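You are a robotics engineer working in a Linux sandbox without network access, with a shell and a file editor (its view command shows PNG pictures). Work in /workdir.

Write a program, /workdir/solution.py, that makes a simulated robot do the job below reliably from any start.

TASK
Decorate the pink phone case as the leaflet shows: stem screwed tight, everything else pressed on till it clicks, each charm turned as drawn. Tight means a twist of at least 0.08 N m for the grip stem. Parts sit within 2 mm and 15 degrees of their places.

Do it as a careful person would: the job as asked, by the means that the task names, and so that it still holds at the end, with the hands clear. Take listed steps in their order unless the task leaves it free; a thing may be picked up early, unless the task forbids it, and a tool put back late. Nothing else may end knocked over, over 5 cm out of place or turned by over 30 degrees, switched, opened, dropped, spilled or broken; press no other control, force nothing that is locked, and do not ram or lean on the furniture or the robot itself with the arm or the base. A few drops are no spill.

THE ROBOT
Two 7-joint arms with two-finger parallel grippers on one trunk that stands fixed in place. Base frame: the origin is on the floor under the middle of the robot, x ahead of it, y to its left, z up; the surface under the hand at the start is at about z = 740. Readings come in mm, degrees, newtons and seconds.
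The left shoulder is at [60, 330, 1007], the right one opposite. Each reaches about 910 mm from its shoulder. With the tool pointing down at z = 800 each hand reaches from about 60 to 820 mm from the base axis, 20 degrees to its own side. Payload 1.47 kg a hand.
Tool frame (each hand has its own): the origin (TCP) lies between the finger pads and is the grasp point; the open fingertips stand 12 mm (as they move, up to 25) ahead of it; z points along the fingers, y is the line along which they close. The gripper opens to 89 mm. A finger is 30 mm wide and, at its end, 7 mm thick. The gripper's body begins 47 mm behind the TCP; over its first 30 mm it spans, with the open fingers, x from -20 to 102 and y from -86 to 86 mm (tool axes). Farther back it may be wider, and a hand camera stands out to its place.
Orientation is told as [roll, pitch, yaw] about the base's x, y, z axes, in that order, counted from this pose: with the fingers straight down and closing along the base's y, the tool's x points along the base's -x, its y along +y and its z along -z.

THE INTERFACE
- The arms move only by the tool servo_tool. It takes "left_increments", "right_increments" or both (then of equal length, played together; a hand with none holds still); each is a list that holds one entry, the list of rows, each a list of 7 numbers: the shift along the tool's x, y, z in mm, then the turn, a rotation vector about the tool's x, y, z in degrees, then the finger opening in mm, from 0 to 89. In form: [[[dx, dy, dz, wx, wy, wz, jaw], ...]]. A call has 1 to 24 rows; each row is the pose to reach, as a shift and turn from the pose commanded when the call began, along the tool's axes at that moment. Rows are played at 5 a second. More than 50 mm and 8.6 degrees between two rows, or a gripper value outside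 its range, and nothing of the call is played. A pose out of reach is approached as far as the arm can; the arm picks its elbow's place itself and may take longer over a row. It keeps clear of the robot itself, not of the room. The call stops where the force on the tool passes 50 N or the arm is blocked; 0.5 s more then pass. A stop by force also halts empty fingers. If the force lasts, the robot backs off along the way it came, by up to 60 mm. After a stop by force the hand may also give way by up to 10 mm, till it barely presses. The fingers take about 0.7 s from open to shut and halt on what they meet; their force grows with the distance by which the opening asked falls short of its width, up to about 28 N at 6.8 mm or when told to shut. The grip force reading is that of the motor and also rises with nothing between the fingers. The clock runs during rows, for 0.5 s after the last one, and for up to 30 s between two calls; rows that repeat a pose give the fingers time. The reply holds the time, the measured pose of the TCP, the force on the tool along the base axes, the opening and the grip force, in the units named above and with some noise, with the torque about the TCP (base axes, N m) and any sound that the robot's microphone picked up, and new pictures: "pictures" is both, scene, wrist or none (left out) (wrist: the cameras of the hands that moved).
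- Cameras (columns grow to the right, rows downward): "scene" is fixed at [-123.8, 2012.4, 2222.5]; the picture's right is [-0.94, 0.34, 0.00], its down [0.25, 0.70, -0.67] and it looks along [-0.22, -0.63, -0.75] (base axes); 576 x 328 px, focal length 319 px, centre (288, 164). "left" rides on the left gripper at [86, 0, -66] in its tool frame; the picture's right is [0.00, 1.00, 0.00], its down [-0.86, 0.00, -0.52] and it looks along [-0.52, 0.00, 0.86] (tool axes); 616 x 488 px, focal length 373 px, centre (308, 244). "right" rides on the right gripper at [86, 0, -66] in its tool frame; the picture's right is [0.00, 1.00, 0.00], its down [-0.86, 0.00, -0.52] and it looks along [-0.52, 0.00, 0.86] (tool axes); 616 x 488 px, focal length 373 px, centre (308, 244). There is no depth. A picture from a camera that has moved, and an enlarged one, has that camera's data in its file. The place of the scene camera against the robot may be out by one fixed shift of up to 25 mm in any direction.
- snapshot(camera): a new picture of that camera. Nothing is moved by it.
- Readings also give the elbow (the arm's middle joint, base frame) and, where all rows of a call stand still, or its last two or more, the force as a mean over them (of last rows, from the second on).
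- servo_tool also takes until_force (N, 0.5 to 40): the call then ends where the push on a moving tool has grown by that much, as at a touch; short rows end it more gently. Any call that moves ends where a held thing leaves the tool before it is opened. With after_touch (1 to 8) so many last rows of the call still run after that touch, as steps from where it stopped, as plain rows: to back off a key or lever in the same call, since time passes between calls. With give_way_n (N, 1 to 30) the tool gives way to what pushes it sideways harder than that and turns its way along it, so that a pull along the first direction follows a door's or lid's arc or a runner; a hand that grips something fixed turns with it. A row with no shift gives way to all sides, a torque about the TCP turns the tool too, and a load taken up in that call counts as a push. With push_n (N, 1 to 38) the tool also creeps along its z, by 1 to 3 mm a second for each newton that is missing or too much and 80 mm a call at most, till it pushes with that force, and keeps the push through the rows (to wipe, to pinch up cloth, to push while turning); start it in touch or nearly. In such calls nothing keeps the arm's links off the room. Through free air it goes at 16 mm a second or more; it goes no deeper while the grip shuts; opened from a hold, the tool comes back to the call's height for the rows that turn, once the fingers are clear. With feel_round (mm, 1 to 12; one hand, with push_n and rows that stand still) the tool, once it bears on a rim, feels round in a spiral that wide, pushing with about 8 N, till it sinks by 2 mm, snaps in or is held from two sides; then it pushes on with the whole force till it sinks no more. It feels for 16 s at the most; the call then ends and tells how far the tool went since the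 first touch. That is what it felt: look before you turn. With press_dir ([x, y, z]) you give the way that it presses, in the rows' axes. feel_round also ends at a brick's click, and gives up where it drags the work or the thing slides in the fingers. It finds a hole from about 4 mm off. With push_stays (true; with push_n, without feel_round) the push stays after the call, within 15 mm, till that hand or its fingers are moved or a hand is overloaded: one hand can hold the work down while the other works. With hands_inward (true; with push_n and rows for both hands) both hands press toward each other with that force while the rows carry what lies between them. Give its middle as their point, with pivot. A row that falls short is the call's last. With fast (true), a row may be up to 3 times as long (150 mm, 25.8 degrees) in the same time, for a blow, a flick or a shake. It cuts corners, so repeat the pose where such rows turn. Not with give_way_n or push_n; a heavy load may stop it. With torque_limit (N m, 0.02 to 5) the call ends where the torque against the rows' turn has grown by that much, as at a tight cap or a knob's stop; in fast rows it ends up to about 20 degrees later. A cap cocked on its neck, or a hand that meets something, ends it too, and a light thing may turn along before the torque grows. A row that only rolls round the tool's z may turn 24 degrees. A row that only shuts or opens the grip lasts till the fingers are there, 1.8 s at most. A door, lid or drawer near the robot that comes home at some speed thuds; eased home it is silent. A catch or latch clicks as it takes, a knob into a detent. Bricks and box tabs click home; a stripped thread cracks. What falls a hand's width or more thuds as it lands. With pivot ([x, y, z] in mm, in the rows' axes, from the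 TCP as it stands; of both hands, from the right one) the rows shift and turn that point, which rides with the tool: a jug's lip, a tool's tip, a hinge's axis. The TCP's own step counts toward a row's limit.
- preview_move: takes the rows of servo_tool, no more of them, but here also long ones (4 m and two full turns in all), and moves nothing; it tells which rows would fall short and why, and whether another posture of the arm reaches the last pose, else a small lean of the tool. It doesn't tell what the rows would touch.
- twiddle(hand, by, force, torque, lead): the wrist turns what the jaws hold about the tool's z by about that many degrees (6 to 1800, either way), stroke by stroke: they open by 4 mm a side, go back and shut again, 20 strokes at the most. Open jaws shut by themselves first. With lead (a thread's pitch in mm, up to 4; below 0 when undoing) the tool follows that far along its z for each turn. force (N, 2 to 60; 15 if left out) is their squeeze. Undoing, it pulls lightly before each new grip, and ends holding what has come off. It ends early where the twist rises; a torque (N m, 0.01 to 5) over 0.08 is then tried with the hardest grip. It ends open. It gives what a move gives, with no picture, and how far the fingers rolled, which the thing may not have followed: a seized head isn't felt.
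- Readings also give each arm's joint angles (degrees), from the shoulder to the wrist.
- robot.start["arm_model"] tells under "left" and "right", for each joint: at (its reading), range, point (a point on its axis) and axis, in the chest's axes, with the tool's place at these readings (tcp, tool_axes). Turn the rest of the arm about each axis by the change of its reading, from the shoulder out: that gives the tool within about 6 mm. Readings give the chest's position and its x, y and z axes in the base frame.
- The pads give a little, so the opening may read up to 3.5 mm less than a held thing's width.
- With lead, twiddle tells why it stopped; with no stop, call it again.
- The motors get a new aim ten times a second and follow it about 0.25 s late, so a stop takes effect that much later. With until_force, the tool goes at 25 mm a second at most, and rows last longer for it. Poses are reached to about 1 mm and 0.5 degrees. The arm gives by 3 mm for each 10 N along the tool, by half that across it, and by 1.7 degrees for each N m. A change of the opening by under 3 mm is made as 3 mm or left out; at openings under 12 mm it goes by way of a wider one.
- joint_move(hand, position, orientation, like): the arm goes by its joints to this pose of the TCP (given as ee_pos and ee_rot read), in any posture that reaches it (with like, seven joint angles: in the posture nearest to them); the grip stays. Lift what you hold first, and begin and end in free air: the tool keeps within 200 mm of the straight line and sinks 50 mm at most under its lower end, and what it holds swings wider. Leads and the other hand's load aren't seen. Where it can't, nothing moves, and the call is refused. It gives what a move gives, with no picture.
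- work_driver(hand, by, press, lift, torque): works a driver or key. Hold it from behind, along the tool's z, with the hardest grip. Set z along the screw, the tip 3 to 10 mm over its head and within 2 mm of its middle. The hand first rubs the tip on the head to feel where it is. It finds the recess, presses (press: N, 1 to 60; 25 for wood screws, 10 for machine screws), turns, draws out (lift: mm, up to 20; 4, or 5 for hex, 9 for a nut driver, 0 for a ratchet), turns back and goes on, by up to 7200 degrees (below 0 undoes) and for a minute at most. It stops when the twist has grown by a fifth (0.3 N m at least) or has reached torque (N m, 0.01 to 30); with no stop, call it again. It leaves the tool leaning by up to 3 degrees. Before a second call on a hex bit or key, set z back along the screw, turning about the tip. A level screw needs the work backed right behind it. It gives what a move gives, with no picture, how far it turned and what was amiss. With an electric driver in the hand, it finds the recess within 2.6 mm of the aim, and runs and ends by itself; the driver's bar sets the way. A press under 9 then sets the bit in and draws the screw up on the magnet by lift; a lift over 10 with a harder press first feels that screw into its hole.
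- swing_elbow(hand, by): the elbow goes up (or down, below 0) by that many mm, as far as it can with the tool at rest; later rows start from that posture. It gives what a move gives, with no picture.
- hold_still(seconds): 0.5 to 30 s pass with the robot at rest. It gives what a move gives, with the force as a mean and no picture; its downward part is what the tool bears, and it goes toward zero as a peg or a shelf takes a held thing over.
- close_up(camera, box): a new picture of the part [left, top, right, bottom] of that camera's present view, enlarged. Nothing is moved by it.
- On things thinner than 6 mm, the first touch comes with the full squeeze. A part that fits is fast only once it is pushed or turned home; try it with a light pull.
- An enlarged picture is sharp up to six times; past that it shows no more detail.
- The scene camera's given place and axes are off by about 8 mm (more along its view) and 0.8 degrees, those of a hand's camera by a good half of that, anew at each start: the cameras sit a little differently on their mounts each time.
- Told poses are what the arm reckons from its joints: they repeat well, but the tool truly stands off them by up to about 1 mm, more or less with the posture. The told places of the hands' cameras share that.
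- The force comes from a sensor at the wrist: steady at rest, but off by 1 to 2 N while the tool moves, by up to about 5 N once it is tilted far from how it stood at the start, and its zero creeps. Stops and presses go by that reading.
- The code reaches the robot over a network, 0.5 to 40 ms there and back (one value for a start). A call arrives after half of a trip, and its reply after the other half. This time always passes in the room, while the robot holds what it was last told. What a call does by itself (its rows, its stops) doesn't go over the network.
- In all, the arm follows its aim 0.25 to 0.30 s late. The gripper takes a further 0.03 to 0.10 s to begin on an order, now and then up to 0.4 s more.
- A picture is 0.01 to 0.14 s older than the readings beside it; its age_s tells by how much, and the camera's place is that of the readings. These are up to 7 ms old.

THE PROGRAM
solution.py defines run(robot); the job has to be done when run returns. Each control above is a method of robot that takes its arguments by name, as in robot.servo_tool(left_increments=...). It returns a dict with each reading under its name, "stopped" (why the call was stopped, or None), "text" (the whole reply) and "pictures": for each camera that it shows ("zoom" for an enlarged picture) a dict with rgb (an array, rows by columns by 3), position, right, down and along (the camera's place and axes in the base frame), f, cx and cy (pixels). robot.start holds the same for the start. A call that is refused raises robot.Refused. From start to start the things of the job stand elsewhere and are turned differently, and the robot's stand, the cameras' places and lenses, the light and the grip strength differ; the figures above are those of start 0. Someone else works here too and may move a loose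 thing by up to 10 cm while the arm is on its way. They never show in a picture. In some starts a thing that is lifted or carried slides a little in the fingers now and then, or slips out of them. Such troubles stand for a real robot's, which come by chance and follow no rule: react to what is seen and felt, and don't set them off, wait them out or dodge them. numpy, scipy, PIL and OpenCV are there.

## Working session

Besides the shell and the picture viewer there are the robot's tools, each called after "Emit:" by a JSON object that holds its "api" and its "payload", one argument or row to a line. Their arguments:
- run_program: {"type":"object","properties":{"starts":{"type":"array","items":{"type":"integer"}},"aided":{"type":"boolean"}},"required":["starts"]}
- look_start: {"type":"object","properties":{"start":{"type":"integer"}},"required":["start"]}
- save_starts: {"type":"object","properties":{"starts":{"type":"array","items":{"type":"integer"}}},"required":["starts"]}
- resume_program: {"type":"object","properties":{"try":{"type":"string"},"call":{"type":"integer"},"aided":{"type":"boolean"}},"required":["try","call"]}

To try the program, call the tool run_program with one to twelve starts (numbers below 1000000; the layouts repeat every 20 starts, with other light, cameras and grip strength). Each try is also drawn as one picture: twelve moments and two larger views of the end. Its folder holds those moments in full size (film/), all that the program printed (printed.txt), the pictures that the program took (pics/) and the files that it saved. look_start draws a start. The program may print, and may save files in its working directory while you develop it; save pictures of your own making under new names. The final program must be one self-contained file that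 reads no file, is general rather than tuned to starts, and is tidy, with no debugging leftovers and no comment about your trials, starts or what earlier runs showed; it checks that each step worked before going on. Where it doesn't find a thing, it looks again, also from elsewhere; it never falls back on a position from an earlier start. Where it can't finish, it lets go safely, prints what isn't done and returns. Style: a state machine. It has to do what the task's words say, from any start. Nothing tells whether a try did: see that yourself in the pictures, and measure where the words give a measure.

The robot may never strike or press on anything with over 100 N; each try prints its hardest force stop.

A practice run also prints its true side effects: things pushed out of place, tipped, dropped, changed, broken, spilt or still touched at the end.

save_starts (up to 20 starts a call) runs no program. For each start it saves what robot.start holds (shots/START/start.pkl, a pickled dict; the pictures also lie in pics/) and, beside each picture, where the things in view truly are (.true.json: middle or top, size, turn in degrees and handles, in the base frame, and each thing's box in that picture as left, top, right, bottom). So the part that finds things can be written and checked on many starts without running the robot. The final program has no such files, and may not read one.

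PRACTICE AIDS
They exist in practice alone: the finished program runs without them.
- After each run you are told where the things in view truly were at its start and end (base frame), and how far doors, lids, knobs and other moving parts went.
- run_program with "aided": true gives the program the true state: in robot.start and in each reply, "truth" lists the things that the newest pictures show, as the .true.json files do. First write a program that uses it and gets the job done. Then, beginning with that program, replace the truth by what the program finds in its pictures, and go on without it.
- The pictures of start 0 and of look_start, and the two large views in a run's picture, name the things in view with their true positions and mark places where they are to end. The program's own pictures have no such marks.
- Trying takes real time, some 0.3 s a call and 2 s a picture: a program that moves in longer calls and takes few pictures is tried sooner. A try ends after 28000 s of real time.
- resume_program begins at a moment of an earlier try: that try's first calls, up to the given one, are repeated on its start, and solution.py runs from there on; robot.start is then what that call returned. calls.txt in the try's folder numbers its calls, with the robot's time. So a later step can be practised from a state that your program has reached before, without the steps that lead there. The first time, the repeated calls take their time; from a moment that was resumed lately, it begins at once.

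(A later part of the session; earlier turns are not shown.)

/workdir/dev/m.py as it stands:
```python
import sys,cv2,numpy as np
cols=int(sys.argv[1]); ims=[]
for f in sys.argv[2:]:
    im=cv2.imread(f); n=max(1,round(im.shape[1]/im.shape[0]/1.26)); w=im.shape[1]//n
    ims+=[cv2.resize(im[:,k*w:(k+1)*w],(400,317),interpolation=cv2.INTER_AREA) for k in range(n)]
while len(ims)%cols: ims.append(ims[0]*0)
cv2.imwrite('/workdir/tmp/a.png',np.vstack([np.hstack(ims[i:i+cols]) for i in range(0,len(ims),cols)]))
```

```bash
cd /workdir && sed -n 290,540p src/80_job.py; cat dev/trace.py dev/scramble.py
```

```text
        hand.set_jaw(0)
        if not -grip.give < hand.gap - grip.width < 1.5 + grip.give / 4:
            raise Trouble("the fingers did not close on it as planned")
        hand.held = hand.pose.inverse @ source

    def pick(self):
        self.approach()
        return self.carry

    def carry(self):
        hand, plan = self.hand, self.plan
        self.bench.poses.pop(self.part, None)
        stopped = hand.move(hand.command.raised(12), 4, until_force=6)
        if stopped:
            raise Trouble(stopped)
        self.firm = False
        self.sounds.discard("snap")
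        hover = 12 if plan.then == self.set_down else HOVER + self.part.shape.radius / 2
        self.go(hand, (plan.target @ plan.grip.tool).raised(hover))
        return plan.then

    def hand_over(self):
        """The other hand takes the part by its head, which leaves it upright in the fingers."""
        giver, taker = self.hand, self.other(self.hand)
        grips, sources = list(head_grips(self.part, (0,), DEPTHS[1:])), self.part.twins(giver.pose @ giver.held, 180)
        plan = (plan_move(self.room(), [taker], grips, sources, self.seats, self.gauge, 14)
                or plan_move(self.room(), [taker], grips, sources, self.rests, self.set_down, 14))
        if not plan:
            raise Trouble("the other hand cannot take it")
        tool = plan.source @ plan.grip.tool
        taker.jaw, leaving = plan.grip.opening, taker
        try:
            self.travel(taker, tool.shifted(-3 * HOVER * tool.R[:, 2]))
            taker.move(tool.shifted(-HOVER * tool.R[:, 2]), 15)
            fit = self.see_source(plan, plan.source.R)
            self.grasp(plan, fit.pose.p if fit.outline > 0.5 else plan.source.p)
            self.hand, self.plan, leaving = taker, plan, giver
        finally:
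            leaving.let_go(6)
            leaving.withdraw(80, 0)
        self.park(giver)
        return self.carry

    def put_aside(self):
        hand, grip = self.hand, self.plan.grip
        places = sites(hand, self.room(), grip, grip.placing, self.rests(hand, grip))
        if not places:
            raise Trouble("there is no place to put it down")
        self.plan = Plan(hand, grip, None, min(places, key=lambda place: place[0])[2], self.set_down)
        return self.carry

    def set_down(self):
        hand = self.hand
        self.lower(self.plan.target @ hand.held.inverse)
        self.bench.spots[self.part] = [(hand.pose @ hand.held)(self.part.shape.middle)]
        hand.let_go(RELEASE_MARGIN)
        hand.withdraw()
        return self.find

    # ---- fitting it

    def aim(self):
        """The part's seat, turned as planned, and as the hand last saw the case."""
        seat = Pose(self.hand.case.R, self.hand.case(self.part.seat))
        if not self.part.symmetry:
            return Pose(self.plan.target.R, seat.p)
        return max(self.part.twins(seat), key=lambda twin: twin.R[:, 0] @ self.plan.target.R[:, 0])

    def see_stem(self):
        hand, stem = self.hand, self.parts[0]
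        seat = Pose(hand.case.R, hand.case(stem.seat))
        fit = Fit(stem, [Sight(hand.look_at(seat.p + 10 * UP, 26), stem, seat.p)], seat, (seat, np.eye(3), (0.1, 0.1, 1, 3, 3, 0.05)))
        if fit.outline > 0.4:
            hand.case = hand.case.shifted((fit.pose.p - seat.p) * [1, 1, 0])

    def see_hold(self):
        """Finds how the part sits in the fingers; it can slide along them, and turn about their closing line."""
        part, hand = self.part, self.hand
        expected = hand.pose @ hand.held
        sight = Sight(hand.look_at(expected(part.shape.middle), part.shape.radius + 8), part, expected.p)
        axes = spin(heading(hand.pose.R[:, 1]) - 90)
        prior = expected, axes, (1.5, 5, 2, 5, 1, 0.05)
        fit = max((Fit(part, [sight], expected.shifted(shift * axes[:, 0]), prior) for shift in (0, -2.5, 2.5, -5, 5)),
                  key=lambda fit: fit.score)
        if fit.outline < 0.4:
            raise Trouble("it is not in the fingers as it should be")
        pitch = turn_of(fit.pose.R @ expected.R.T) @ axes[:, 1]
        hand.held = hand.pose.inverse @ Pose(turn(pitch * (abs(pitch) > 6) * axes[:, 1]) @ expected.R, fit.pose.p)

    def line_up(self):
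        """Looks at the seat and at the part in the fingers. Returns the tool's pose that would join them."""
        hand = self.hand
        if self.part.name == "disc":
            self.see_stem()
        else:
            self.see_case(hand, self.aim().p)
        self.see_hold()
        tool = self.aim() @ hand.held.inverse
        if self.room()(tool.raised(2)(hand_points(hand.gap, hand.gap + 3))) < 0:
            self.plan.retries = RETRIES_PER_HOLD
            raise Trouble("it has slid too far in the fingers")
        return tool

    def lower(self, tool):
        """Lowers the held part toward this pose of the tool till it touches."""
        hand = self.hand
        stopped = hand.move(tool.raised(7), 8, until_force=6)
        if not stopped:
            hand.settle(tool.raised(7))
            hand.touch(tool.raised(-8))
        if not hand.holding:
            raise Trouble("it slipped out of the fingers")

    def height(self):
        """How far the held part is above its seat."""
        return (self.hand.pose @ self.hand.held).p[2] - self.aim().p[2]

    def gauge(self):
        """Touches down beside the seat, which tells how low the part hangs in the fingers."""
        hand, part = self.hand, self.part
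        beside = 5.5 * math.copysign(1, part.seat[0]) * hand.case.R[:, 0] + part.reach * UP
        self.lower(self.line_up().shifted(beside))
        hand.held = hand.pose.inverse @ (hand.pose @ hand.held).raised(part.reach - self.height())
        hand.move(hand.command.raised(10), 5)
        hand.move((self.aim() @ hand.held.inverse).raised(HOVER))
        return self.insert

    def insert(self):
        self.lower(self.line_up())
        return self.screw if self.part.name == "stem" else self.press_home

    def reseat(self):
        """Takes hold of a part that already sits in its seat, and turns it as drawn."""
        self.approach()
        hand = self.hand
        hand.move(Pose(self.aim().R, (hand.pose @ hand.held).p) @ hand.held.inverse, 2, until_force=8)
        return self.screw if self.part.name == "stem" else self.release if self.home else self.press_home

    def press_home(self):
        hand, entered = self.hand, self.part.reach - 1.6
        hand.press(6)
        if self.height() > entered:
            hand.push(10, feel_round=3)
        if self.height() > entered and not self.home:
            raise Trouble("it does not go into its seat")
        for force in (17, 25):
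            if not self.home:
                hand.press(force)
        return self.release

    def screw(self):
        hand = self.hand
        axis = hand.held.p
        for _ in range(2):
            hand.push(5, range(8, 97, 8), pivot=axis.tolist(), torque_limit=STEM_TORQUE)
        centre = hand.pose(axis)
        self.bench.spots[self.part] = [centre + self.part.shape.middle]
        hand.let_go(PICK_MARGIN)
        hand.settle(Pose(hand.command.R, [*centre[:2], hand.pose.p[2]]))
        for _ in range(4):
            reply = hand.note(self.robot.twiddle(hand=hand.side, by=360, force=20, torque=STEM_TORQUE, lead=STEM_PITCH))
            hand.relax()
            if "torque asked for" in reply["text"]:
                self.firm = True
                return self.release
        raise Trouble("it does not get tight")

    def release(self):
        self.hand.let_go(RELEASE_MARGIN)
        self.hand.withdraw()
        return self.check

    def check(self):
        part, hand, bench = self.part, self.hand, self.bench
        hand.set_jaw(WIDE_OPEN)
        self.see_case(hand, bench.seat(part).p)
        seat = bench.seat(part)
        bench.poses[part], bench.spots[part] = seat, [seat(part.shape.middle)]
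        sight = Sight(hand.look_at(seat.p, part.shape.radius + 10), part, seat.p)
        prior = seat, np.eye(3), (1, 1, 10, 3, 3, 0.05)
        fit = max((Fit(part, [sight], seat.shifted((x, y, 0)), prior) for x, y in [(0, 0), *polygon(2.5, 4)]), key=lambda fit: fit.score)
        if fit.outline < 0.5 or not bench.near_seat(part, fit.pose, 4, 1) or bench.twist(part, fit.pose) > 10:
            raise Trouble("it does not look as drawn")
        return self.accept if self.home else self.tamp

    def tamp(self):
        """Presses the part home with the shut fingertips."""
        part, bench = self.part, self.bench
        top, room = bench.seat(part).p + part.height * UP, Room(bench.blocks(without=part))
        choices = []
        for hand in self.hands:
            for lean in (0, -8, 8, -16, 16):
                for R in (tool_axes(yaw, lean) for yaw in range(0, 360, 15)):
                    pose = Pose(R, top - fingertip(0) * R[:, 2])
                    if hand.reaches(pose.raised(HOVER)):
                        detour = 2 * (hand is not self.hand) + 0.01 * angle_between(R[:, 0], hand.pose.R[:, 0])
                        choices.append((0.3 * abs(lean) + detour - min(room(pose(hand_points(0, 0))), 6), hand, pose))
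        _, hand, pose = min(choices, key=lambda choice: choice[0])
        hand.jaw = 0
        self.go(hand, pose.raised(HOVER))
        hand.move(pose.raised(6), 8, until_force=6)
        hand.settle(pose.raised(6))
        hand.touch(pose.raised(-4))
        hand.press(32)
        hand.withdraw()
        self.firm = part in self.doubted
        if not self.home:
            raise Trouble("it would not click home")
        return self.check

    def accept(self):
        self.bench.seated.append(self.part)
        return self.choose

    # ---- endings

    def recover(self):
        """Frees the hand. With the part still in the fingers, tries again or puts it aside; else looks afresh."""
        self.tries += 1
        hand = self.hand
        if self.tries > TRIES_PER_PART + 4:
            return self.finish
        if hand and not hand.parked:
            hand.relax()
            if hand.holding and not hand.withdraw(4, 20):
                self.plan.retries += 1
                return self.put_aside if self.plan.retries > RETRIES_PER_HOLD else self.carry
            if hand.held:
                self.bench.spots[self.part] = [np.array([*hand.pose.p[:2], self.bench.table + 15])]
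            hand.let_go(RELEASE_MARGIN)
            hand.withdraw()
        return self.find if self.part else self.survey

    def finish(self):
        for hand in self.hands if self.bench else ():
            try:
                if hand.holding:
                    hand.move(hand.command.raised(-250), 8, until_force=3)
                    hand.let_go(RELEASE_MARGIN)
                    hand.withdraw()
                self.park(hand)
            except (Trouble, self.robot.Refused) as trouble:
                print(f"parking: {trouble}")
        left = [part.name for part in self.parts if not self.bench or part not in self.bench.seated]
        print("Not done: " + ", ".join(left) if left else "The case is decorated.")
        return None


def run(robot):
    Job(robot).run()


# ---- dev tracing
import pickle,time,traceback,builtins
np.set_printoptions(suppress=True,linewidth=200,precision=2)
_LOG=open('trace.txt','w'); _J=[None]; _T={}; _N=[0]; _DATA=[]
def L(*a): builtins.print('%6.1f'%(_J[0].hands[0].latest['t'] if _J[0] else 0),*a,file=_LOG,flush=True)
def print(*a): L('PRINT',*a); builtins.print(*a)
def _tn(n): return {'stem':'grip stem','guard':'camera guard','disc':'grip disc'}.get(n,n+' charm')
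_note=Hand.note
def note(self,r):
    _note(self,r); _N[0]+=1
    t=r.get('truth')
    if t:
        if isinstance(t,dict): t=t['things']
        _T.update({x['name']:x for x in t})
    if not r.get('pictures'):
        tx=r['text']; h=[l.strip().replace('the force on the tool changed by as much as was asked; the commanded pose now lies on the row\'s line, as far along as the tool got','UF')[:200] for l in tx.split('\n') if not l.startswith(('left_','right_','chest','t:','left joints','right joints','truth'))]
        L('   #%d'%_N[0],self.side[0],self.pose.p,'w%.0f'%self.winding(self.pose),'E%.0f'%(unit(np.cross(UP,self.pose([0,0,-WRIST])-self.shoulder))@(self.read('elbow')-self.shoulder)),'F',self.force,'gap',self.gap,*h)
    return r
Hand.note=note
_fit=Fit.__init__; _FITS=[]
def fit_init(self,part,sights,*a,**k): _fit(self,part,sights,*a,**k); self.sights=sights; self.part=part; _FITS.append(self)
Fit.__init__=fit_init
def _show(tag):
    if not _FITS: return
    F=max((f for f in _FITS if f.sights[-1] is _FITS[-1].sights[-1]),key=lambda f:f.score); _FITS.clear(); part=F.part; t=_T.get(_tn(part.name))
    e=''
    if t: e='err %s T%d'%(min((P(part.shape.middle)-t['centre'] for P in part.twins(F.pose,360)),key=np.linalg.norm).round(1),t['tilt'])
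    L(' fit',tag,F.pose.p,'tilt %.1f yaw %.1f score %.0f out %.2f amiss %.2f'%(F.pose.tilt,heading(F.pose.R[:,0]),F.score,F.outline,F.amiss),e)
    ims=[]
    for s,k in zip(F.sights,F.slack):
        im=np.clip(s.view.rgb*1.4,0,255).astype(np.uint8); P=F.pose.shifted(k)
        pts,ac,ln,outer=part.shape.visible(P.inverse(s.view.camera.p))
        for u,o in zip(s.view.project(P(pts)),outer): cv2.circle(im,tuple(int(x*16) for x in u),30,(0,255,0) if o else (255,0,255),-1,16,4)
        cv2.putText(im,'%d %s %s'%(_N[0],part.name,tag),(5,30),0,0.9,(255,255,255),2); ims.append(im)
    cv2.imwrite('f%03d_%s_%s.jpg'%(_N[0],part.name,tag),np.hstack(ims)[...,::-1])
def _wrap(name,state):
    f=getattr(Job,name)
    def g(self,*a,**k):
        _J[0]=self; t0=time.process_time()
        if state: L('==',name,self.part.name if self.part else '')
        if name=='see_hold': h0=self.hand.held
        if name in('see_case','see_stem'): c0=self.hand.case
        try: r=f(self,*a,**k)
        except Trouble: raise
        except Exception: L(traceback.format_exc()); raise
        finally:
            if name in('inspect','see_hold','see_stem','check','see_source') or state: _show(name)
        if name=='see_hold': L(' held',self.hand.held.p,'moved',self.hand.held.p-h0.p,'turn',turn_of(self.hand.held.R@h0.R.T))
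        if name in('see_case','see_stem'): L(' case',self.hand.case.p,'moved',self.hand.case(self.part.seat)-c0(self.part.seat),'yaw %.2f'%heading(self.hand.case.R[:,0]))
        if name=='calibrate': L(' mount',a[0].mount.p-CAMERA_MOUNT.p,'case',a[0].case.p)
        if name=='decide' and self.plan: p=self.plan; L(' plan',p.hand.side,'('+p.then.__name__[:4]+',%.0f,%.0f,%.0f)'%(heading(p.grip.tool.R[:,1]),angle_between(p.grip.tool.R[:,2],-UP),(p.grip.tool.inverse(self.part.shape.middle))[0]),'w %.1f'%p.grip.width,'pick',np.array(p.hand.posture(p.source@p.grip.tool)).round(),'put',np.array(p.hand.posture(p.target@p.grip.tool)).round(),'cpu %.1f'%(time.process_time()-t0))
        if name=='check' and _tn(self.part.name) in _T: L(' TRUTH',_T[_tn(self.part.name)],'seat',self.bench.seat(self.part).p)
        return r
    g.__name__=name; setattr(Job,name,g)
for _n in 'survey find decide pick carry gauge insert screw release check recover finish tamp set_down nudge hand_over put_aside reseat'.split():
    if hasattr(Job,_n): _wrap(_n,True)
for _n in 'inspect see_hold see_case see_stem calibrate see_source'.split():
    if hasattr(Job,_n): _wrap(_n,False)

def _hw(name):
    f=getattr(Hand,name)
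    def g(self,*a,**k):
        r=f(self,*a,**k); J=_J[0]
        if self.held and J.plan and J.plan.then==J.gauge: L(' >',name,a[0] if name!='touch' else '',((self.pose@self.held).p-J.aim().p).round(1),J.sounds or '')
        return r
    setattr(Hand,name,g)
for _n in('touch','press','push'): _hw(_n)

# ---- dev: drop every part once on its way, to practise the recovery
_carry=Job.carry; _dropped=set(); _RNG=[None]
def carry(self):
    hand=self.hand
    if _RNG[0] is None: _RNG[0]=np.random.default_rng(int(abs(self.robot.start['pictures']['left']['rgb'].astype(int).sum()))%100000+SEED)
    rng=_RNG[0]
    if self.part in _dropped or self.plan.then!=self.gauge or self.part.name in SKIP: return _carry(self)
    _dropped.add(self.part); self.bench.poses.pop(self.part,None)
    hand.move(hand.command.raised(12),4)
    goal=(self.plan.target@self.plan.grip.tool).raised(HOVER+5); s=rng.uniform(0.05,0.95); a=hand.command
    way=unit((goal.p-a.p)*[1,1,0]); speed=rng.uniform(*SPEED)
    p=a.p+s*(goal.p-a.p)-way*speed*0.6; p[2]=max(a.p[2]+8,818)+rng.uniform(0,15)
    if abs(p[0]-self.bench.case.p[0])<190 and abs(p[1]-self.bench.case.p[1])<150: p[2]+=10
    R=turn(rng.normal(0,TILT,3)*[1,1,0])@a.R
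    if not hand.reaches(Pose(R,p)): R=a.R
    self.go(hand,Pose(R,p))
    d=hand.command.R.T@way*speed*0.2; hand.jaw=hand.gap+16
    hand.play([(d*k,(0,0,0),0 if k<3 else hand.jaw) for k in range(1,7)]); hand.track(afresh=True); hand.set_jaw(0)
    raise Trouble('DROPPED v%.0f'%speed)
Job.carry=carry
```

```bash
cd /workdir && grep -n "PRINT" runs/039_start85/trace.txt | tail -20; echo; grep -n "triangle" runs/039_start85/trace.txt | tail -20; grep -n " fit " runs/039_start85/trace.txt | tail -30; ls runs/039_start85/*triangle*
```

```text
43:  67.9 PRINT stem: DROPPED v71
172: 311.9 PRINT guard: DROPPED v129
221: 391.7 PRINT guard: it is no longer where it was
294: 474.3 PRINT round: DROPPED v52
403: 619.3 PRINT star: DROPPED v119
499: 744.4 PRINT heart: DROPPED v93
591: 867.5 PRINT square: DROPPED v62
665: 949.5 PRINT triangle: DROPPED v101
724:1068.6 PRINT triangle: it is nowhere to be seen
785:1185.2 PRINT triangle: it is nowhere to be seen
848:1307.8 PRINT triangle: it is nowhere to be seen
858:1317.2 PRINT Not done: triangle, hexagon, diamond, disc

649: 929.7 == find triangle
653: 933.8 == decide triangle
655: 933.8 == pick triangle
665: 949.5 PRINT triangle: DROPPED v101
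666: 949.5 == recover triangle
671: 955.1 == find triangle
724:1068.6 PRINT triangle: it is nowhere to be seen
725:1068.6 == recover triangle
730:1074.0 == find triangle
785:1185.2 PRINT triangle: it is nowhere to be seen
786:1185.2 == recover triangle
791:1190.9 == find triangle
848:1307.8 PRINT triangle: it is nowhere to be seen
849:1307.8 == recover triangle
854:1314.1 == find triangle
855:1314.1 == finish triangle
858:1317.2 PRINT Not done: triangle, hexagon, diamond, disc
572: 843.1  fit check [436.52  71.04 769.04] tilt 0.1 yaw -90.3 score 55 out 0.92 amiss 0.00 err [ 0.1  0.1 -0. ] T0
577: 846.8  fit inspect [456.77 237.49 754.31] tilt 1.4 yaw 68.8 score 119 out 0.93 amiss 0.00 err [-0.2  0.4 -1.7] T0
583: 855.3  fit see_source [457.02 238.67 754.32] tilt 0.2 yaw 158.5 score 55 out 0.95 amiss 0.00 err [ 0.   1.7 -1.7] T0
603: 883.7  fit inspect [454.56  93.1  771.8 ] tilt 29.3 yaw 83.4 score 70 out 0.75 amiss 0.04 err [-0.4  1.3 -1.5] T31
611: 896.5  fit see_source [455.58  91.59 771.8 ] tilt 29.2 yaw 81.9 score 36 out 0.86 amiss 0.01 err [ 0.7 -0.2 -1.5] T31
619: 905.2  fit see_hold [454.87  45.7  805.47] tilt 1.7 yaw 0.4 score 51 out 0.91 amiss 0.00 err [ 0.8 -1.3 -1.6] T3
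628: 912.0  fit see_hold [454.63  47.16 798.12] tilt 2.2 yaw 0.6 score 48 out 0.88 amiss 0.01 err [ 0.6  0.1 -0.9] T3
647: 929.7  fit check [454.27  44.86 768.33] tilt 0.6 yaw -90.9 score 57 out 0.98 amiss 0.00 err [ 0.3 -0.2 -0.7] T0
652: 933.8  fit inspect [ 523.3  -130.23  750.97] tilt 1.5 yaw 4.9 score 99 out 0.89 amiss 0.00 err [ 0.8 -0.4 -1.1] T0
657: 937.4  fit see_source [ 522.67 -130.23  750.97] tilt 0.1 yaw 4.9 score 54 out 0.97 amiss 0.01 err [ 0.1 -0.4 -1.1] T0
692:1008.2  fit inspect [508.62 538.18 743.83] tilt 57.5 yaw -1.4 score -511 out 0.39 amiss 1.06 err [ 41.8 580.1   2.5] T90
697:1017.3  fit inspect [512.38 585.31 745.07] tilt 127.6 yaw -104.6 score -612 out 0.34 amiss 1.29 err [ 48.2 626.3  -2.2] T90
700:1021.6  fit inspect [301.49 561.84 741.21] tilt 36.2 yaw 21.6 score -414 out 0.30 amiss 1.88 err [-163.7  601.3    0.2] T90
711:1045.9  fit inspect [463.74 -33.   745.61] tilt 78.6 yaw 14.8 score -81 out 0.39 amiss 0.22 err [-2.8  5.3  0.3] T90
716:1055.2  fit inspect [511.77 591.53 751.71] tilt 134.7 yaw -93.4 score -312 out 0.31 amiss 1.27 err [ 48.1 629.5   8.1] T90
721:1064.4  fit inspect [508.96 538.43 743.88] tilt 59.2 yaw -1.9 score -505 out 0.39 amiss 0.97 err [ 42.2 580.4   2.5] T90
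735:1082.5  fit inspect [465.1  -39.2  744.99] tilt 133.7 yaw -37.4 score -67 out 0.43 amiss 0.17 err [-2.   1.9 -1.6] T90
754:1129.2  fit inspect [512.31 545.63 742.18] tilt 102.4 yaw -42.9 score -507 out 0.41 amiss 1.14 err [ 48.8 583.8  -0.7] T90
757:1133.0  fit inspect [514.01 592.71 746.8 ] tilt 87.7 yaw 20.9 score -276 out 0.44 amiss 1.32 err [ 46.3 631.8   3.2] T90
760:1137.2  fit inspect [301.1  558.55 739.03] tilt 42.4 yaw 29.6 score -378 out 0.29 amiss 1.68 err [-163.7  598.5   -1.8] T90
771:1161.6  fit inspect [463.89 -32.91 745.03] tilt 77.9 yaw 16.2 score -79 out 0.41 amiss 0.23 err [-2.5  5.4 -0.3] T90
777:1171.9  fit inspect [511.62 591.91 747.56] tilt 138.0 yaw -77.4 score -292 out 0.36 amiss 1.27 err [ 48.4 630.1   3.5] T90
782:1181.0  fit inspect [508.88 543.98 745.94] tilt 90.2 yaw -5.6 score -471 out 0.38 amiss 0.96 err [ 46.4 582.8   2. ] T90
796:1199.6  fit inspect [465.22 -39.26 745.  ] tilt 134.6 yaw -37.1 score -65 out 0.43 amiss 0.17 err [-1.9  1.8 -1.6] T90
816:1247.3  fit inspect [511.67 544.64 741.36] tilt 107.2 yaw -44.7 score -489 out 0.45 amiss 1.21 err [ 44.1 583.6  -2.5] T90
821:1256.2  fit inspect [515.07 591.3  749.39] tilt 123.5 yaw 136.8 score -640 out 0.43 amiss 1.18 err [ 49.8 629.3   4. ] T90
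824:1261.0  fit inspect [302.45 566.04 738.74] tilt 20.5 yaw 16.7 score -389 out 0.29 amiss 1.72 err [-163.6  605.3   -2.6] T90
835:1285.3  fit inspect [464.   -32.88 745.04] tilt 78.6 yaw 15.2 score -78 out 0.41 amiss 0.23 err [-2.5  5.4 -0.3] T90
840:1294.8  fit inspect [511.82 591.41 751.52] tilt 135.0 yaw -92.5 score -310 out 0.31 amiss 1.18 err [ 48.1 629.4   7.9] T90
847:1307.8  fit inspect [510.57 537.65 747.5 ] tilt 54.1 yaw 54.9 score -481 out 0.48 amiss 1.06 err [ 46.1 578.6   6.8] T90
runs/039_start85/f545_triangle_inspect.jpg
runs/039_start85/f547_triangle_see_source.jpg
runs/039_start85/f591_triangle_inspect.jpg
runs/039_start85/f599_triangle_inspect.jpg
runs/039_start85/f603_triangle_inspect.jpg
runs/039_start85/f621_triangle_inspect.jpg
runs/039_start85/f627_triangle_inspect.jpg
runs/039_start85/f635_triangle_inspect.jpg
runs/039_start85/f649_triangle_inspect.jpg
runs/039_start85/f679_triangle_inspect.jpg
runs/039_start85/f683_triangle_inspect.jpg
runs/039_start85/f687_triangle_inspect.jpg
runs/039_start85/f705_triangle_inspect.jpg
runs/039_start85/f712_triangle_inspect.jpg
runs/039_start85/f720_triangle_inspect.jpg
runs/039_start85/f734_triangle_inspect.jpg
runs/039_start85/f765_triangle_inspect.jpg
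runs/039_start85/f773_triangle_inspect.jpg
runs/039_start85/f777_triangle_inspect.jpg
runs/039_start85/f795_triangle_inspect.jpg
runs/039_start85/f801_triangle_inspect.jpg
runs/039_start85/f813_triangle_inspect.jpg
```

```bash
cd /workdir && grep -n "PRINT" runs/039_start96/trace.txt | tail -20; n=$(grep -n "no free way" runs/039_start96/trace.txt | head -1 | cut -d: -f1); sed -n "$((n-25)),$((n+30))p" runs/039_start96/trace.txt | cut -c1-260
```

```text
40:  62.3 PRINT stem: DROPPED v66
139: 250.4 PRINT guard: DROPPED v73
238: 368.5 PRINT round: DROPPED v50
244: 372.1 PRINT round: there is no free way
250: 375.4 PRINT round: there is no free way
256: 378.6 PRINT round: there is no free way
262: 381.9 PRINT round: there is no free way
268: 385.2 PRINT round: there is no free way
274: 388.9 PRINT round: there is no free way
280: 392.2 PRINT round: there is no free way
288: 398.0 PRINT round: the arm fell short
297: 405.7 PRINT round: the arm fell short
306: 413.4 PRINT round: the arm fell short
315: 421.2 PRINT round: the arm fell short
324: 427.5 PRINT parking: the arm fell short
325: 427.5 PRINT Not done: round, star, heart, square, triangle, hexagon, diamond, disc
 348.5    #187 l [634.   40.  834.7] w207 E-15 F [ 0.1 -0.3 -0.5] gap 88.9
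 348.5  case [589.23  19.77 769.26] moved [0.13 0.51 0.  ] yaw -89.52
 348.5  fit check [634.93  39.15 769.22] tilt 0.4 yaw -89.9 score 190 out 0.87 amiss 0.02 err [-0.1  0.1 -0.3] T0
 348.5  TRUTH {'name': 'camera guard', 'centre': [635.0, 39.0, 770.0], 'size': [31.0, 61.0, 9.0], 'yaw': 90.0, 'tilt': 0, 'foot_top_z': [765.0, 774.0]} seat [635.46  39.55 769.26]
 348.5 == find round
 350.3    #190 l [623.2 107.8 846.3] w220 E-24 F [ 0.1 -0.2 -0.6] gap 88.9
 352.1    #192 l [594.4 221.3 844.1] w210 E-22 F [ 0.2 -0.4 -0.2] gap 88.9
 352.1  fit inspect [647.94 169.43 751.26] tilt 0.7 yaw 1.6 score 87 out 0.97 amiss 0.05 err [-0.  -0.6 -0.8] T0
 352.1 == decide round
 352.1  plan left (gaug,0,0,0) w 16.9 pick [534. 292.   1.] put [578. 291.   1.] cpu 2.0
 352.1 == pick round
 357.8    #194 l [647.9 169.1 808.9] w292 E-54 F [ 0.3 -0.2 -0.3] gap 24.6
 357.8  fit see_source [648.42 168.89 751.26] tilt 0.1 yaw 7.5 score 52 out 0.98 amiss 0.00 err [ 0.4 -1.1 -0.8] T0
 359.9    #196 l [648.7 169.  779.6] w292 E-59 F [ 0.  -0.3 -0.3] gap 24.6
 361.2    #197 l [648.7 169.  779.9] w292 E-59 F [ 0.  -0.2  0.4] gap 16.8
 362.6    #198 l [648.4 169.  791. ] w292 E-59 F [ 0.1 -0.2 -0.5] gap 16.8
 364.9    #199 l [641.4 125.3 828.1] w303 E-36 F [ 0.1  0.  -0.5] gap 16.8
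 366.8    #200 l [630.6  67.2 827.9] w305 E-4 F [ 0.  -0.1 -1. ] gap 33.1
 368.5    #201 l [630.5  67.2 827.8] w305 E-4 F [ 0.  -0.2 -0.5] gap 0.0
 368.5 PRINT round: DROPPED v50
 368.5 == recover round
 369.3    #202 l [630.3  67.1 827.9] w305 E-8 F [ 0.  -0.3 -0.5] gap 0.0
 370.7    #203 l [630.2  67.  827.9] w305 E-8 F [ 0.1 -0.3 -0.4] gap 3.9
 372.1    #204 l [630.4  66.3 833.9] w305 E-6 F [ 0.1 -0.2 -0.5] gap 3.9 left hand out of reach, approached as far as the arm can: row 4 (row 4: the arm is stretched; short by 4.0 mm and 0.0 degrees)
 372.1 == find round
 372.1 PRINT round: there is no free way
 372.1 == recover round
 372.9    #205 l [630.4  66.2 833.8] w305 E-6 F [ 0.1 -0.3 -0.6] gap 3.9
 374.3    #206 l [630.4  66.2 833.8] w305 E-6 F [ 0.1 -0.3 -0.5] gap 8.2
 375.4    #207 l [629.5  65.8 837.7] w305 E-7 F [-0.1 -0.2 -0.6] gap 8.2 left hand out of reach, approached as far as the arm can: row 3 (row 3: the arm is stretched; short by 4.0 mm and 0.0 degrees)
 375.4 == find round
 375.4 PRINT round: there is no free way
 375.4 == recover round
 376.3    #208 l [629.5  65.8 837.8] w305 E-7 F [-0.1 -0.1 -0.6] gap 8.2
 377.6    #209 l [629.5  65.8 837.8] w305 E-7 F [ 0.  -0.2 -0.5] gap 12.9
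 378.6    #210 l [629.   64.7 840.7] w305 E-5 F [ 0.1 -0.2 -0.5] gap 12.9 left hand out of reach, approached as far as the arm can: row 2 (row 2: the arm is stretched; short by 3.0 mm and 0.0 degrees)
 378.6 == find round
 378.6 PRINT round: there is no free way
 378.6 == recover round
 379.4    #211 l [629.1  65.  840.8] w305 E-5 F [ 0.1 -0.2 -0.5] gap 12.9
 380.8    #212 l [629.1  65.  840.8] w305 E-5 F [ 0.1 -0.1 -0.4] gap 17.9
 381.9    #213 l [628.3  63.9 843.7] w305 E-1 F [-0.1 -0.4 -0.2] gap 17.9 left hand out of reach, approached as far as the arm can: row 2 (row 2: the arm is stretched; short by 4.0 mm and 0.0 degrees)
 381.9 == find round
 381.9 PRINT round: there is no free way
 381.9 == recover round
 382.7    #214 l [628.4  64.2 843.7] w305 E-1 F [ 0.2 -0.1 -0.4] gap 17.9
 384.1    #215 l [628.4  64.2 843.7] w305 E-1 F [ 0.1 -0.2 -0.4] gap 22.6
 385.2    #216 l [627.7  63.1 847.9] w305 E-5 F [ 0.1 -0.2 -0.5] gap 22.6 left hand out of reach, approached as far as the arm can: row 3 (row 3: the arm is stretched; short by 4.0 mm and 0.0 degrees)
 385.2 == find round
 385.2 PRINT round: there is no free way
 385.2 == recover round
 386.1    #217 l [627.8  63.2 847.7] w305 E-5 F [ 0.2 -0.2 -0.5] gap 22.6
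 387.4    #218 l [627.8  63.2 847.7] w305 E-5 F [ 0.1 -0.2 -0.4] gap 28.1
 388.9    #219 l [627.1  61.7 853.7] w305 E-2 F [ 0.1 -0.3 -1. ] gap 28.1 left hand out of reach, approached as far as the arm can: row 4 (row 4: the arm is stretched; short by 4.0 mm and 0.0 degrees)
 388.9 == find round
 388.9 PRINT round: there is no free way
```

```bash
cd /workdir && n=$(grep -n "no free way" runs/039_start96/trace.txt | tail -1 | cut -d: -f1); sed -n "$((n)),$((n+50))p" runs/039_start96/trace.txt | cut -c1-260; python3 dev/m.py 1 runs/039_start85/f621_triangle_inspect.jpg runs/039_start85/f649_triangle_inspect.jpg runs/039_start85/f705_triangle_inspect.jpg
```

```text
 392.2 PRINT round: there is no free way
 392.2 == recover round
 393.1    #223 l [626.6  61.1 855.9] w305 E-5 F [ 0.  -0.3 -0.3] gap 32.8
 394.4    #224 l [626.6  61.1 855.9] w305 E-6 F [ 0.1 -0.1 -0.4] gap 37.8
 395.6    #225 l [625.7  60.6 859.4] w305 E1 F [ 0.1 -0.2 -0.3] gap 37.8 left hand out of reach, approached as far as the arm can: row 3 (row 3: the arm is stretched; short by 4.0 mm and 0.0 degrees)
 395.6 == find round
 397.2    #226 l [681.   21.8 846.9] w295 E12 F [ 0.1 -0.3 -0.2] gap 88.5
 398.0    #228 l [678.4  22.  846.7] w295 E13 F [ 0.1 -0.3 -0.4] gap 88.5 left hand out of reach, approached as far as the arm can: row 1 (row 1: joint 4 at its end (1 is at the shoulder); short by 27.0 mm and 0.0 degrees)
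 398.0 PRINT round: the arm fell short
 398.0 == recover round
 398.8    #229 l [678.5  21.9 846.8] w295 E12 F [ 0.2 -0.2 -0.3] gap 88.5
 399.9    #230 l [678.5  21.9 846.7] w295 E12 F [ 0.1 -0.2 -0.3] gap 88.5
 401.6    #231 l [678.4  20.8 858.6] w295 E12 F [ 0.2 -0.1 -0.6] gap 88.5
 403.5    #232 l [678.2  21.4 886.7] w294 E10 F [ 0.2 -0.3 -0.4] gap 88.5
 403.5 == find round
 404.9    #233 l [680.5  21.6 846.1] w295 E12 F [ 0.1 -0.3 -0.3] gap 88.5
 405.7    #235 l [678.5  21.5 845.9] w295 E13 F [ 0.3 -0.1 -0.4] gap 88.5 left hand out of reach, approached as far as the arm can: row 1 (row 1: joint 4 at its end (1 is at the shoulder); short by 27.0 mm and 0.0 degrees)
 405.7 PRINT round: the arm fell short
 405.7 == recover round
 406.5    #236 l [678.5  21.5 846. ] w295 E12 F [ 0.2 -0.2 -0.3] gap 88.5
 407.6    #237 l [678.5  21.5 846. ] w295 E13 F [ 0.2 -0.2 -0.4] gap 88.5
 409.4    #238 l [678.5  20.5 857.9] w295 E12 F [ 0.  -0.1 -0.4] gap 88.5
 411.2    #239 l [678.1  20.3 885.9] w295 E9 F [ 0.  -0.3 -0.4] gap 88.5
 411.2 == find round
 412.6    #240 l [680.6  21.8 846. ] w295 E12 F [ 0.2 -0.2 -0.3] gap 88.5
 413.4    #242 l [678.4  21.7 846.1] w295 E12 F [ 0.1 -0.3 -0.2] gap 88.5 left hand out of reach, approached as far as the arm can: row 1 (row 1: joint 4 at its end (1 is at the shoulder); short by 27.0 mm and 0.0 degrees)
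 413.4 PRINT round: the arm fell short
 413.4 == recover round
 414.2    #243 l [678.4  21.5 846.5] w295 E12 F [ 0.2 -0.3 -0.2] gap 88.5
 415.3    #244 l [678.4  21.5 846.4] w295 E12 F [ 0.2 -0.3 -0.2] gap 88.5
 417.1    #245 l [678.6  20.7 858.8] w295 E12 F [ 0.  -0.2 -0.6] gap 88.5
 419.0    #246 l [677.7  20.4 885.9] w295 E10 F [-0.1 -0.2 -0.4] gap 88.5
 419.0 == find round
 420.4    #247 l [680.8  21.6 845.7] w295 E12 F [-0.1 -0.1 -0.2] gap 88.5
 421.2    #249 l [678.3  21.8 845.5] w295 E12 F [ 0.1 -0.3 -0.5] gap 88.5 left hand out of reach, approached as far as the arm can: row 1 (row 1: joint 4 at its end (1 is at the shoulder); short by 27.0 mm and 0.0 degrees)
 421.2 PRINT round: the arm fell short
 421.2 == recover round
 421.9    #250 l [678.4  21.7 845.8] w295 E12 F [ 0.1 -0.1 -0.6] gap 88.5
 423.1    #251 l [678.4  21.7 845.8] w295 E12 F [ 0.1 -0.1 -0.5] gap 88.5
 424.8    #252 l [678.7  20.9 857.7] w295 E12 F [ 0.  -0.3 -0.6] gap 88.5
 426.7    #253 l [678.2  20.1 885.5] w295 E9 F [ 0.2  0.  -0.4] gap 88.5
 426.7 == find round
 426.7 == finish round
 427.5    #254 l [671.8  27.7 888.4] w295 E13 F [0.  0.1 0. ] gap 88.5 left hand out of reach, approached as far as the arm can: row 1 (row 1: joint 4 at its end (1 is at the shoulder); short by 25.0 mm and 1.0 degrees)
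 427.5 PRINT parking: the arm fell short
 427.5 PRINT Not done: round, star, heart, square, triangle, hexagon, diamond, disc
```

View /workdir/tmp/a.png

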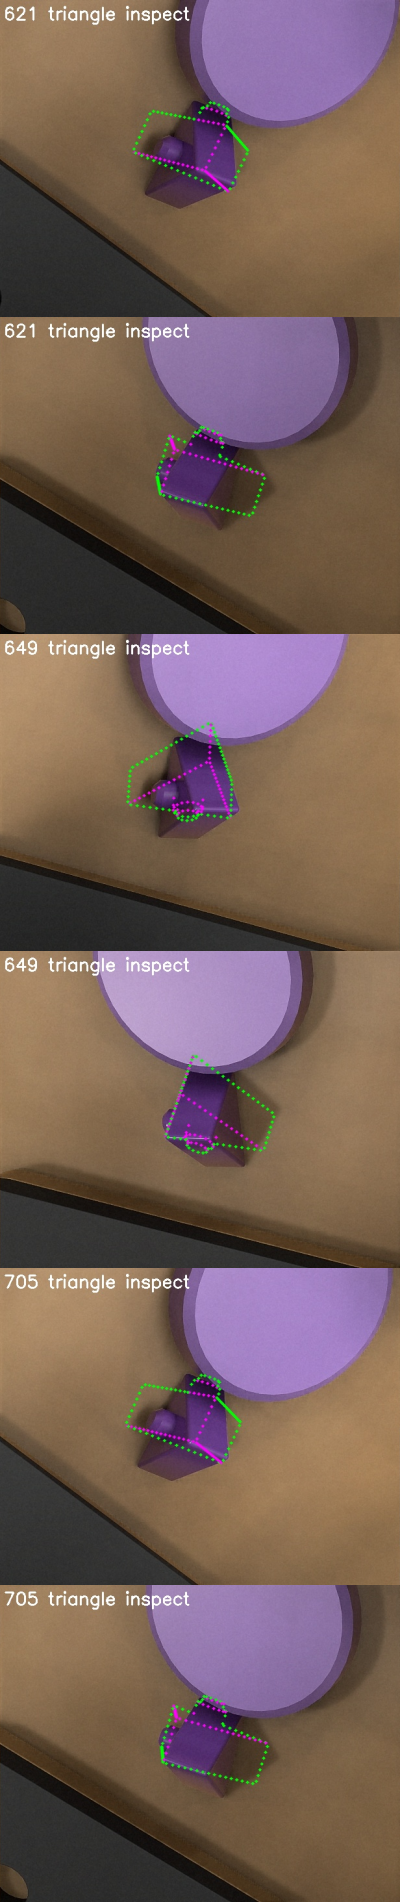

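```bash
cd /workdir && grep -n "PRINT\| fit \|plan " runs/039_start99/trace.txt | cut -c1-200 | head -70; ls runs/039_start99 | head -80 | tr '\n' ' '
```

```text
28:  48.6  fit inspect [597.88 -79.41 752.59] tilt 2.4 yaw -0.2 score 36 out 0.82 amiss 0.02 err [0.  0.9 0.6] T0
30:  48.6  plan right (gaug,0,0,0) w 25.5 pick [518. 255.   1.] put [625. 255.   1.] cpu 0.2
33:  53.7  fit see_source [598.3  -79.29 752.6 ] tilt 0.2 yaw 9.8 score 44 out 0.81 amiss 0.01 err [0.3 0.7 0.6] T0
40:  64.4 PRINT stem: DROPPED v102
51:  80.3  fit inspect [669.4   85.64 771.68] tilt 126.5 yaw 57.4 score -406 out 0.29 amiss 0.47 err [  1.5 100.4  16.5] T0
59: 100.1  fit inspect [665.05  -9.42 744.08] tilt 2.6 yaw 8.4 score -43 out 0.79 amiss 0.03 err [-0.2  0.8  0.1] T0
61: 100.1  plan left (gaug,0,0,0) w 25.5 pick [618. 118.   1.] put [555. 114.   1.] cpu 0.4
67: 111.4  fit see_source [665.5   -9.53 744.16] tilt 0.1 yaw 178.0 score -17 out 0.69 amiss 0.05 err [0.5 0.5 0.2] T0
78: 122.2  fit see_hold [633.9   69.63 809.66] tilt 3.9 yaw 179.7 score -120 out 0.37 amiss 0.07 err [-0.1 -1.9  2.6] T0
79: 122.2 PRINT stem: it is not in the fingers as it should be
89: 129.3  fit see_hold [633.32  69.59 808.86] tilt 3.8 yaw 179.8 score -123 out 0.39 amiss 0.07 err [ 0.3 -2.   2.8] T0
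90: 129.3 PRINT stem: it is not in the fingers as it should be
100: 136.3  fit see_hold [633.46  70.05 809.56] tilt 3.8 yaw 179.6 score -126 out 0.37 amiss 0.07 err [-0.6 -1.5  2.5] T0
101: 136.3 PRINT stem: it is not in the fingers as it should be
121: 164.5  fit inspect [460.63  -8.7  744.5 ] tilt 2.3 yaw -3.8 score -4 out 0.86 amiss 0.01 err [-0.6  0.5  0.5] T0
123: 164.5  plan left (gaug,0,0,0) w 25.5 pick [449. 106.   1.] put [556. 104.   1.] cpu 0.2
129: 174.4  fit see_source [461.31  -9.25 743.53] tilt 0.3 yaw 155.7 score 32 out 0.75 amiss 0.03 err [ 0.3 -0.3 -0.5] T0
140: 186.8  fit see_hold [635.11  70.26 808.94] tilt 2.1 yaw 169.5 score -83 out 0.56 amiss 0.07 err [-0.1  0.4 -0.1] T1
152: 196.3  fit see_hold [634.75  71.06 797.82] tilt 0.4 yaw 170.6 score -78 out 0.56 amiss 0.05 err [ 0.7  1.  -0.2] T1
179: 293.9  fit check [633.48  70.73 768.53] tilt 2.2 yaw -88.4 score 34 out 0.76 amiss 0.01 err [ 0.7  0.6 -0.5] T0
184: 298.6  fit inspect [474.53 240.06 741.97] tilt 0.2 yaw 65.9 score 530 out 0.91 amiss 0.02 err [ 0.5  0.1 -1.5] T0
186: 298.6  plan left (gaug,0,0,-0) w 31.0 pick [348. 168.   0.] put [595. 201.   1.] cpu 0.1
189: 300.9  fit see_source [474.79 240.21 743.5 ] tilt 0.4 yaw -114.1 score 215 out 0.87 amiss 0.04 err [0.8 0.2 0. ] T0
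196: 311.1 PRINT guard: DROPPED v78
205: 320.7  fit inspect [535.49 205.54 741.18] tilt 0.8 yaw 69.1 score 347 out 0.80 amiss 0.04 err [-0.5  0.5 -2.3] T0
207: 320.7  plan left (gaug,0,0,-0) w 31.0 pick [416. 174.   1.] put [595. 201.   1.] cpu 0.1
210: 323.5  fit see_source [536.63 205.36 743.5 ] tilt 0.4 yaw -111.1 score 207 out 0.87 amiss 0.04 err [ 0.6  0.4 -0. ] T0
221: 336.2  fit see_hold [686.03  90.86 816.37] tilt 0.4 yaw -89.7 score 56 out 0.74 amiss 0.01 err [ 0.   0.9 -1.1] T0
231: 344.5  fit see_hold [684.65  90.26 798.39] tilt 0.5 yaw -89.8 score 44 out 0.73 amiss 0.02 err [ 0.7  0.3 -0.1] T1
248: 360.9  fit check [684.53  90.15 768.49] tilt 0.3 yaw -89.8 score 212 out 0.88 amiss 0.03 err [ 0.5  0.2 -1. ] T0
253: 364.6  fit inspect [698.08 220.33 750.78] tilt 0.6 yaw -5.8 score 76 out 0.95 amiss 0.07 err [ 0.1  0.3 -1.3] T0
255: 364.6  plan left (gaug,0,0,0) w 16.9 pick [572. 284.   1.] put [598. 285.   1.] cpu 2.0
258: 370.1  fit see_source [698.22 219.56 750.78] tilt 0.1 yaw 4.0 score 48 out 0.97 amiss 0.02 err [ 0.2 -0.4 -1.3] T0
265: 381.9 PRINT round: DROPPED v92
280: 408.8  fit inspect [674.31 185.43 746.45] tilt 179.7 yaw 169.1 score 185 out 0.91 amiss 0.02 err [ 0.3  0.4 -1.5] T180
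282: 408.8  plan left (hand,90,180,8) w 5.0 pick [557. 283.   1.] put [436. 269.   1.] cpu 0.2
285: 415.2  fit see_source [673.94 184.91 747.42] tilt 179.9 yaw 88.7 score -0 out 0.80 amiss 0.04 err [-0.1 -0.1 -0.5] T180
292: 423.5 PRINT round: stopped in row 5 (left hand): the held thing left the tool; the commanded pose is now the measured one
305: 446.0  fit inspect [842.77 172.58 742.79] tilt 1.9 yaw -8.6 score 87 out 0.92 amiss 0.01 err [ 1.8  0.6 -1.3] T0
307: 446.0 PRINT round: there is no way to take it
318: 476.0  fit inspect [842.45 172.41 742.95] tilt 2.1 yaw 8.6 score 84 out 0.91 amiss 0.01 err [ 1.5  0.4 -1.1] T0
320: 476.0 PRINT round: there is no way to take it
331: 506.7  fit inspect [842.85 172.63 742.7 ] tilt 1.8 yaw 19.7 score 88 out 0.91 amiss 0.01 err [ 1.9  0.6 -1.4] T0
333: 506.7 PRINT round: there is no way to take it
355: 564.7  fit inspect [842.58 172.57 742.97] tilt 2.2 yaw 7.6 score 82 out 0.91 amiss 0.01 err [ 1.7  0.6 -1.1] T0
357: 564.7 PRINT round: there is no way to take it
368: 595.1  fit inspect [842.55 172.48 742.82] tilt 2.2 yaw 9.3 score 86 out 0.91 amiss 0.01 err [ 1.6  0.5 -1.2] T0
370: 595.1 PRINT round: there is no way to take it
381: 624.8  fit inspect [842.48 172.46 742.9 ] tilt 2.0 yaw 10.8 score 84 out 0.90 amiss 0.01 err [ 1.5  0.5 -1.1] T0
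383: 624.8 PRINT round: there is no way to take it
394: 653.6  fit inspect [842.66 172.42 742.97] tilt 2.1 yaw -2.9 score 84 out 0.90 amiss 0.01 err [ 1.7  0.4 -1.1] T0
396: 653.6 PRINT round: there is no way to take it
407: 681.7  fit inspect [842.39 172.3  742.9 ] tilt 2.2 yaw -3.4 score 84 out 0.91 amiss 0.01 err [ 1.5  0.3 -1.2] T0
409: 681.7 PRINT round: there is no way to take it
420: 709.8  fit inspect [842.79 172.43 742.87] tilt 1.9 yaw 14.0 score 82 out 0.90 amiss 0.01 err [ 1.9  0.4 -1.2] T0
422: 709.8 PRINT round: there is no way to take it
433: 738.1  fit inspect [842.41 172.44 742.96] tilt 2.3 yaw -7.5 score 81 out 0.90 amiss 0.01 err [ 1.5  0.4 -1.1] T0
435: 738.1 PRINT round: there is no way to take it
445: 762.7 PRINT Not done: round, star, heart, square, triangle, hexagon, diamond, disc
calls.txt f041_stem_inspect.jpg f043_stem_see_source.jpg f059_stem_inspect.jpg f070_stem_inspect.jpg f075_stem_see_source.jpg f084_stem_see_hold.jpg f091_stem_see_hold.jpg f098_stem_see_hold.jpg f114_stem_inspect.jpg f119_stem_see_source.jpg f128_stem_see_hold.jpg f137_stem_see_hold.jpg f157_stem_check.jpg f161_guard_inspect.jpg f163_guard_see_source.jpg f177_guard_inspect.jpg f179_guard_see_source.jpg f188_guard_see_hold.jpg f195_guard_see_hold.jpg f206_guard_check.jpg f210_round_inspect.jpg f212_round_see_source.jpg f237_round_inspect.jpg f239_round_see_source.jpg f259_round_inspect.jpg f271_round_inspect.jpg f283_round_inspect.jpg f312_round_inspect.jpg f324_round_inspect.jpg f336_round_inspect.jpg f348_round_inspect.jpg f360_round_inspect.jpg f372_round_inspect.jpg f384_round_inspect.jpg film film.png pics printed.txt solution.py trace.txt 
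```

```bash
cd /workdir && python3 dev/m.py 3 runs/039_start99/f084_stem_see_hold.jpg runs/039_start99/f128_stem_see_hold.jpg runs/039_start99/f075_stem_see_source.jpg; ls runs/039_start99/film runs/039_start99/pics | head -40; sed -n 60,80p runs/039_start99/trace.txt | cut -c1-220;  sed -n 284,304p runs/039_start99/trace.txt | cut -c1-220
```

```text
runs/039_start99/film:
00_0s.png
01_28s.png
02_54s.png
03_93s.png
04_118s.png
05_146s.png
06_187s.png
07_287s.png
08_358s.png
09_494s.png
10_615s.png
11_763s.png

runs/039_start99/pics:
000_left.json
000_left.png
000_right.json
000_right.png
000_scene.json
000_scene.png
002_left.json
002_left.png
004_right.json
004_right.png
006_left.json
006_left.png
008_right.json
008_right.png
014_left.json
014_left.png
017_left.json
017_left.png
019_left.json
019_left.png
021_left.json
021_left.png
024_left.json
024_left.png
026_left.json
 100.1 == decide stem
 100.1  plan left (gaug,0,0,0) w 25.5 pick [618. 118.   1.] put [555. 114.   1.] cpu 0.4
 100.1 == pick stem
 105.5    #71 r [ 339.1 -399.2 1019.9] w240 E3 F [-0.2 -0.3  0.3] gap 88.3
 106.3    #72 r [ 340.1 -400.3 1020.2] w240 E-3 F [-0.3  0.   0. ] gap 88.3
 110.5    #73 l [666.1  -9.3 803. ] w118 E28 F [0.2 0.2 0.1] gap 33.6
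 111.4    #74 l [666.   -8.9 801.9] w118 E27 F [0.2 0.2 0. ] gap 33.6
 111.4  fit see_source [665.5   -9.53 744.16] tilt 0.1 yaw 178.0 score -17 out 0.69 amiss 0.05 err [0.5 0.5 0.2] T0
 113.5    #76 l [665.7  -9.2 772.3] w118 E28 F [-0.2 -0.1  0.4] gap 33.6
 114.4    #77 l [665.7  -9.2 772.5] w118 E28 F [0.  0.1 0.1] gap 33.6
 115.4    #78 l [665.7  -9.2 772.4] w118 E28 F [-0.1  0.2  0.1] gap 33.6
 116.3    #79 l [665.8 -10.1 771. ] w118 E28 F [0.2 0.2 0.2] gap 33.6
 117.7    #80 l [666.   -9.5 772. ] w118 E29 F [0.4 0.1 1.3] gap 25.2
 117.7 == carry stem
 119.0    #81 l [665.6  -9.4 783.3] w118 E28 F [ 0.2  0.3 -0.2] gap 25.2
 122.2    #82 l [634.4  70.6 837.5] w114 E38 F [ 0.  -0.1  0. ] gap 25.2
 122.2 == gauge stem
 122.2  case [639.73  70.35 768.52] moved [0.34 0.1  0.  ] yaw -90.02
 122.2  fit see_hold [633.9   69.63 809.66] tilt 3.9 yaw 179.7 score -120 out 0.37 amiss 0.07 err [-0.1 -1.9  2.6] T0
 122.2 PRINT stem: it is not in the fingers as it should be
 122.2 == recover stem
 415.2    #238 l [674.3 177.6 802.3] w283 E-46 F [0.4 0.7 0.6] gap 10.8
 415.2  fit see_source [673.94 184.91 747.42] tilt 179.9 yaw 88.7 score -0 out 0.80 amiss 0.04 err [-0.1 -0.1 -0.5] T180
 417.1    #240 l [674.  176.9 776.4] w283 E-46 F [0.4 0.4 0.2] gap 10.8
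 418.9    #241 l [674.  176.9 773.3] w283 E-46 F [0.  0.2 1.2] gap 10.8 stopped in row 7 (left hand): UF
 420.5    #242 l [674.  177.  773.5] w283 E-46 F [0.2 0.3 0.2] gap 4.8
 420.5 == carry round
 421.8    #243 l [673.5 176.6 785.2] w283 E-45 F [0.5 0.5 0.1] gap 4.8
 423.5    #244 l [652.3 161.5 814.2] w279 E-39 F [0.4 0.2 0.3] gap 0.0 stopped in row 5 (left hand): the held thing left the tool; the commanded pose is now the measured one
 423.5 PRINT round: stopped in row 5 (left hand): the held thing left the tool; the commanded pose is now the measured one
 423.5 == recover round
 424.3    #245 l [652.3 161.4 814.3] w279 E-40 F [0.4 0.5 0.4] gap 0.0
 425.6    #246 l [652.3 161.3 814.3] w279 E-39 F [0.2 0.3 0.2] gap 4.0
 427.4    #247 l [652.  164.5 826. ] w279 E-39 F [ 0.4  0.4 -0.1] gap 4.0
 429.2    #248 l [652.1 164.6 854. ] w280 E-37 F [0.5 0.6 0.2] gap 4.0
 429.2 == find round
 430.8    #249 l [712.6 128.9 841.6] w295 E-32 F [0.3 0.4 0.2] gap 88.8
 436.4    #251 l [641.7 105.3 966.4] w126 E13 F [ 0.4 -0.1  0.3] gap 88.8
 440.0    #252 l [ 601.6   91.6 1036.5] w33 E27 F [0.4 0.4 0.2] gap 88.8
 441.8    #254 l [ 646.6  212.7 1033.9] w36 E31 F [ 0.1  0.3 -0.1] gap 88.8
 444.2    #256 l [799.1 220.4 842.3] w50 E34 F [0.3 0.2 0. ] gap 88.8
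 446.0    #258 l [836.  108.5 842.4] w51 E19 F [0.7 0.2 0.2] gap 88.8
```

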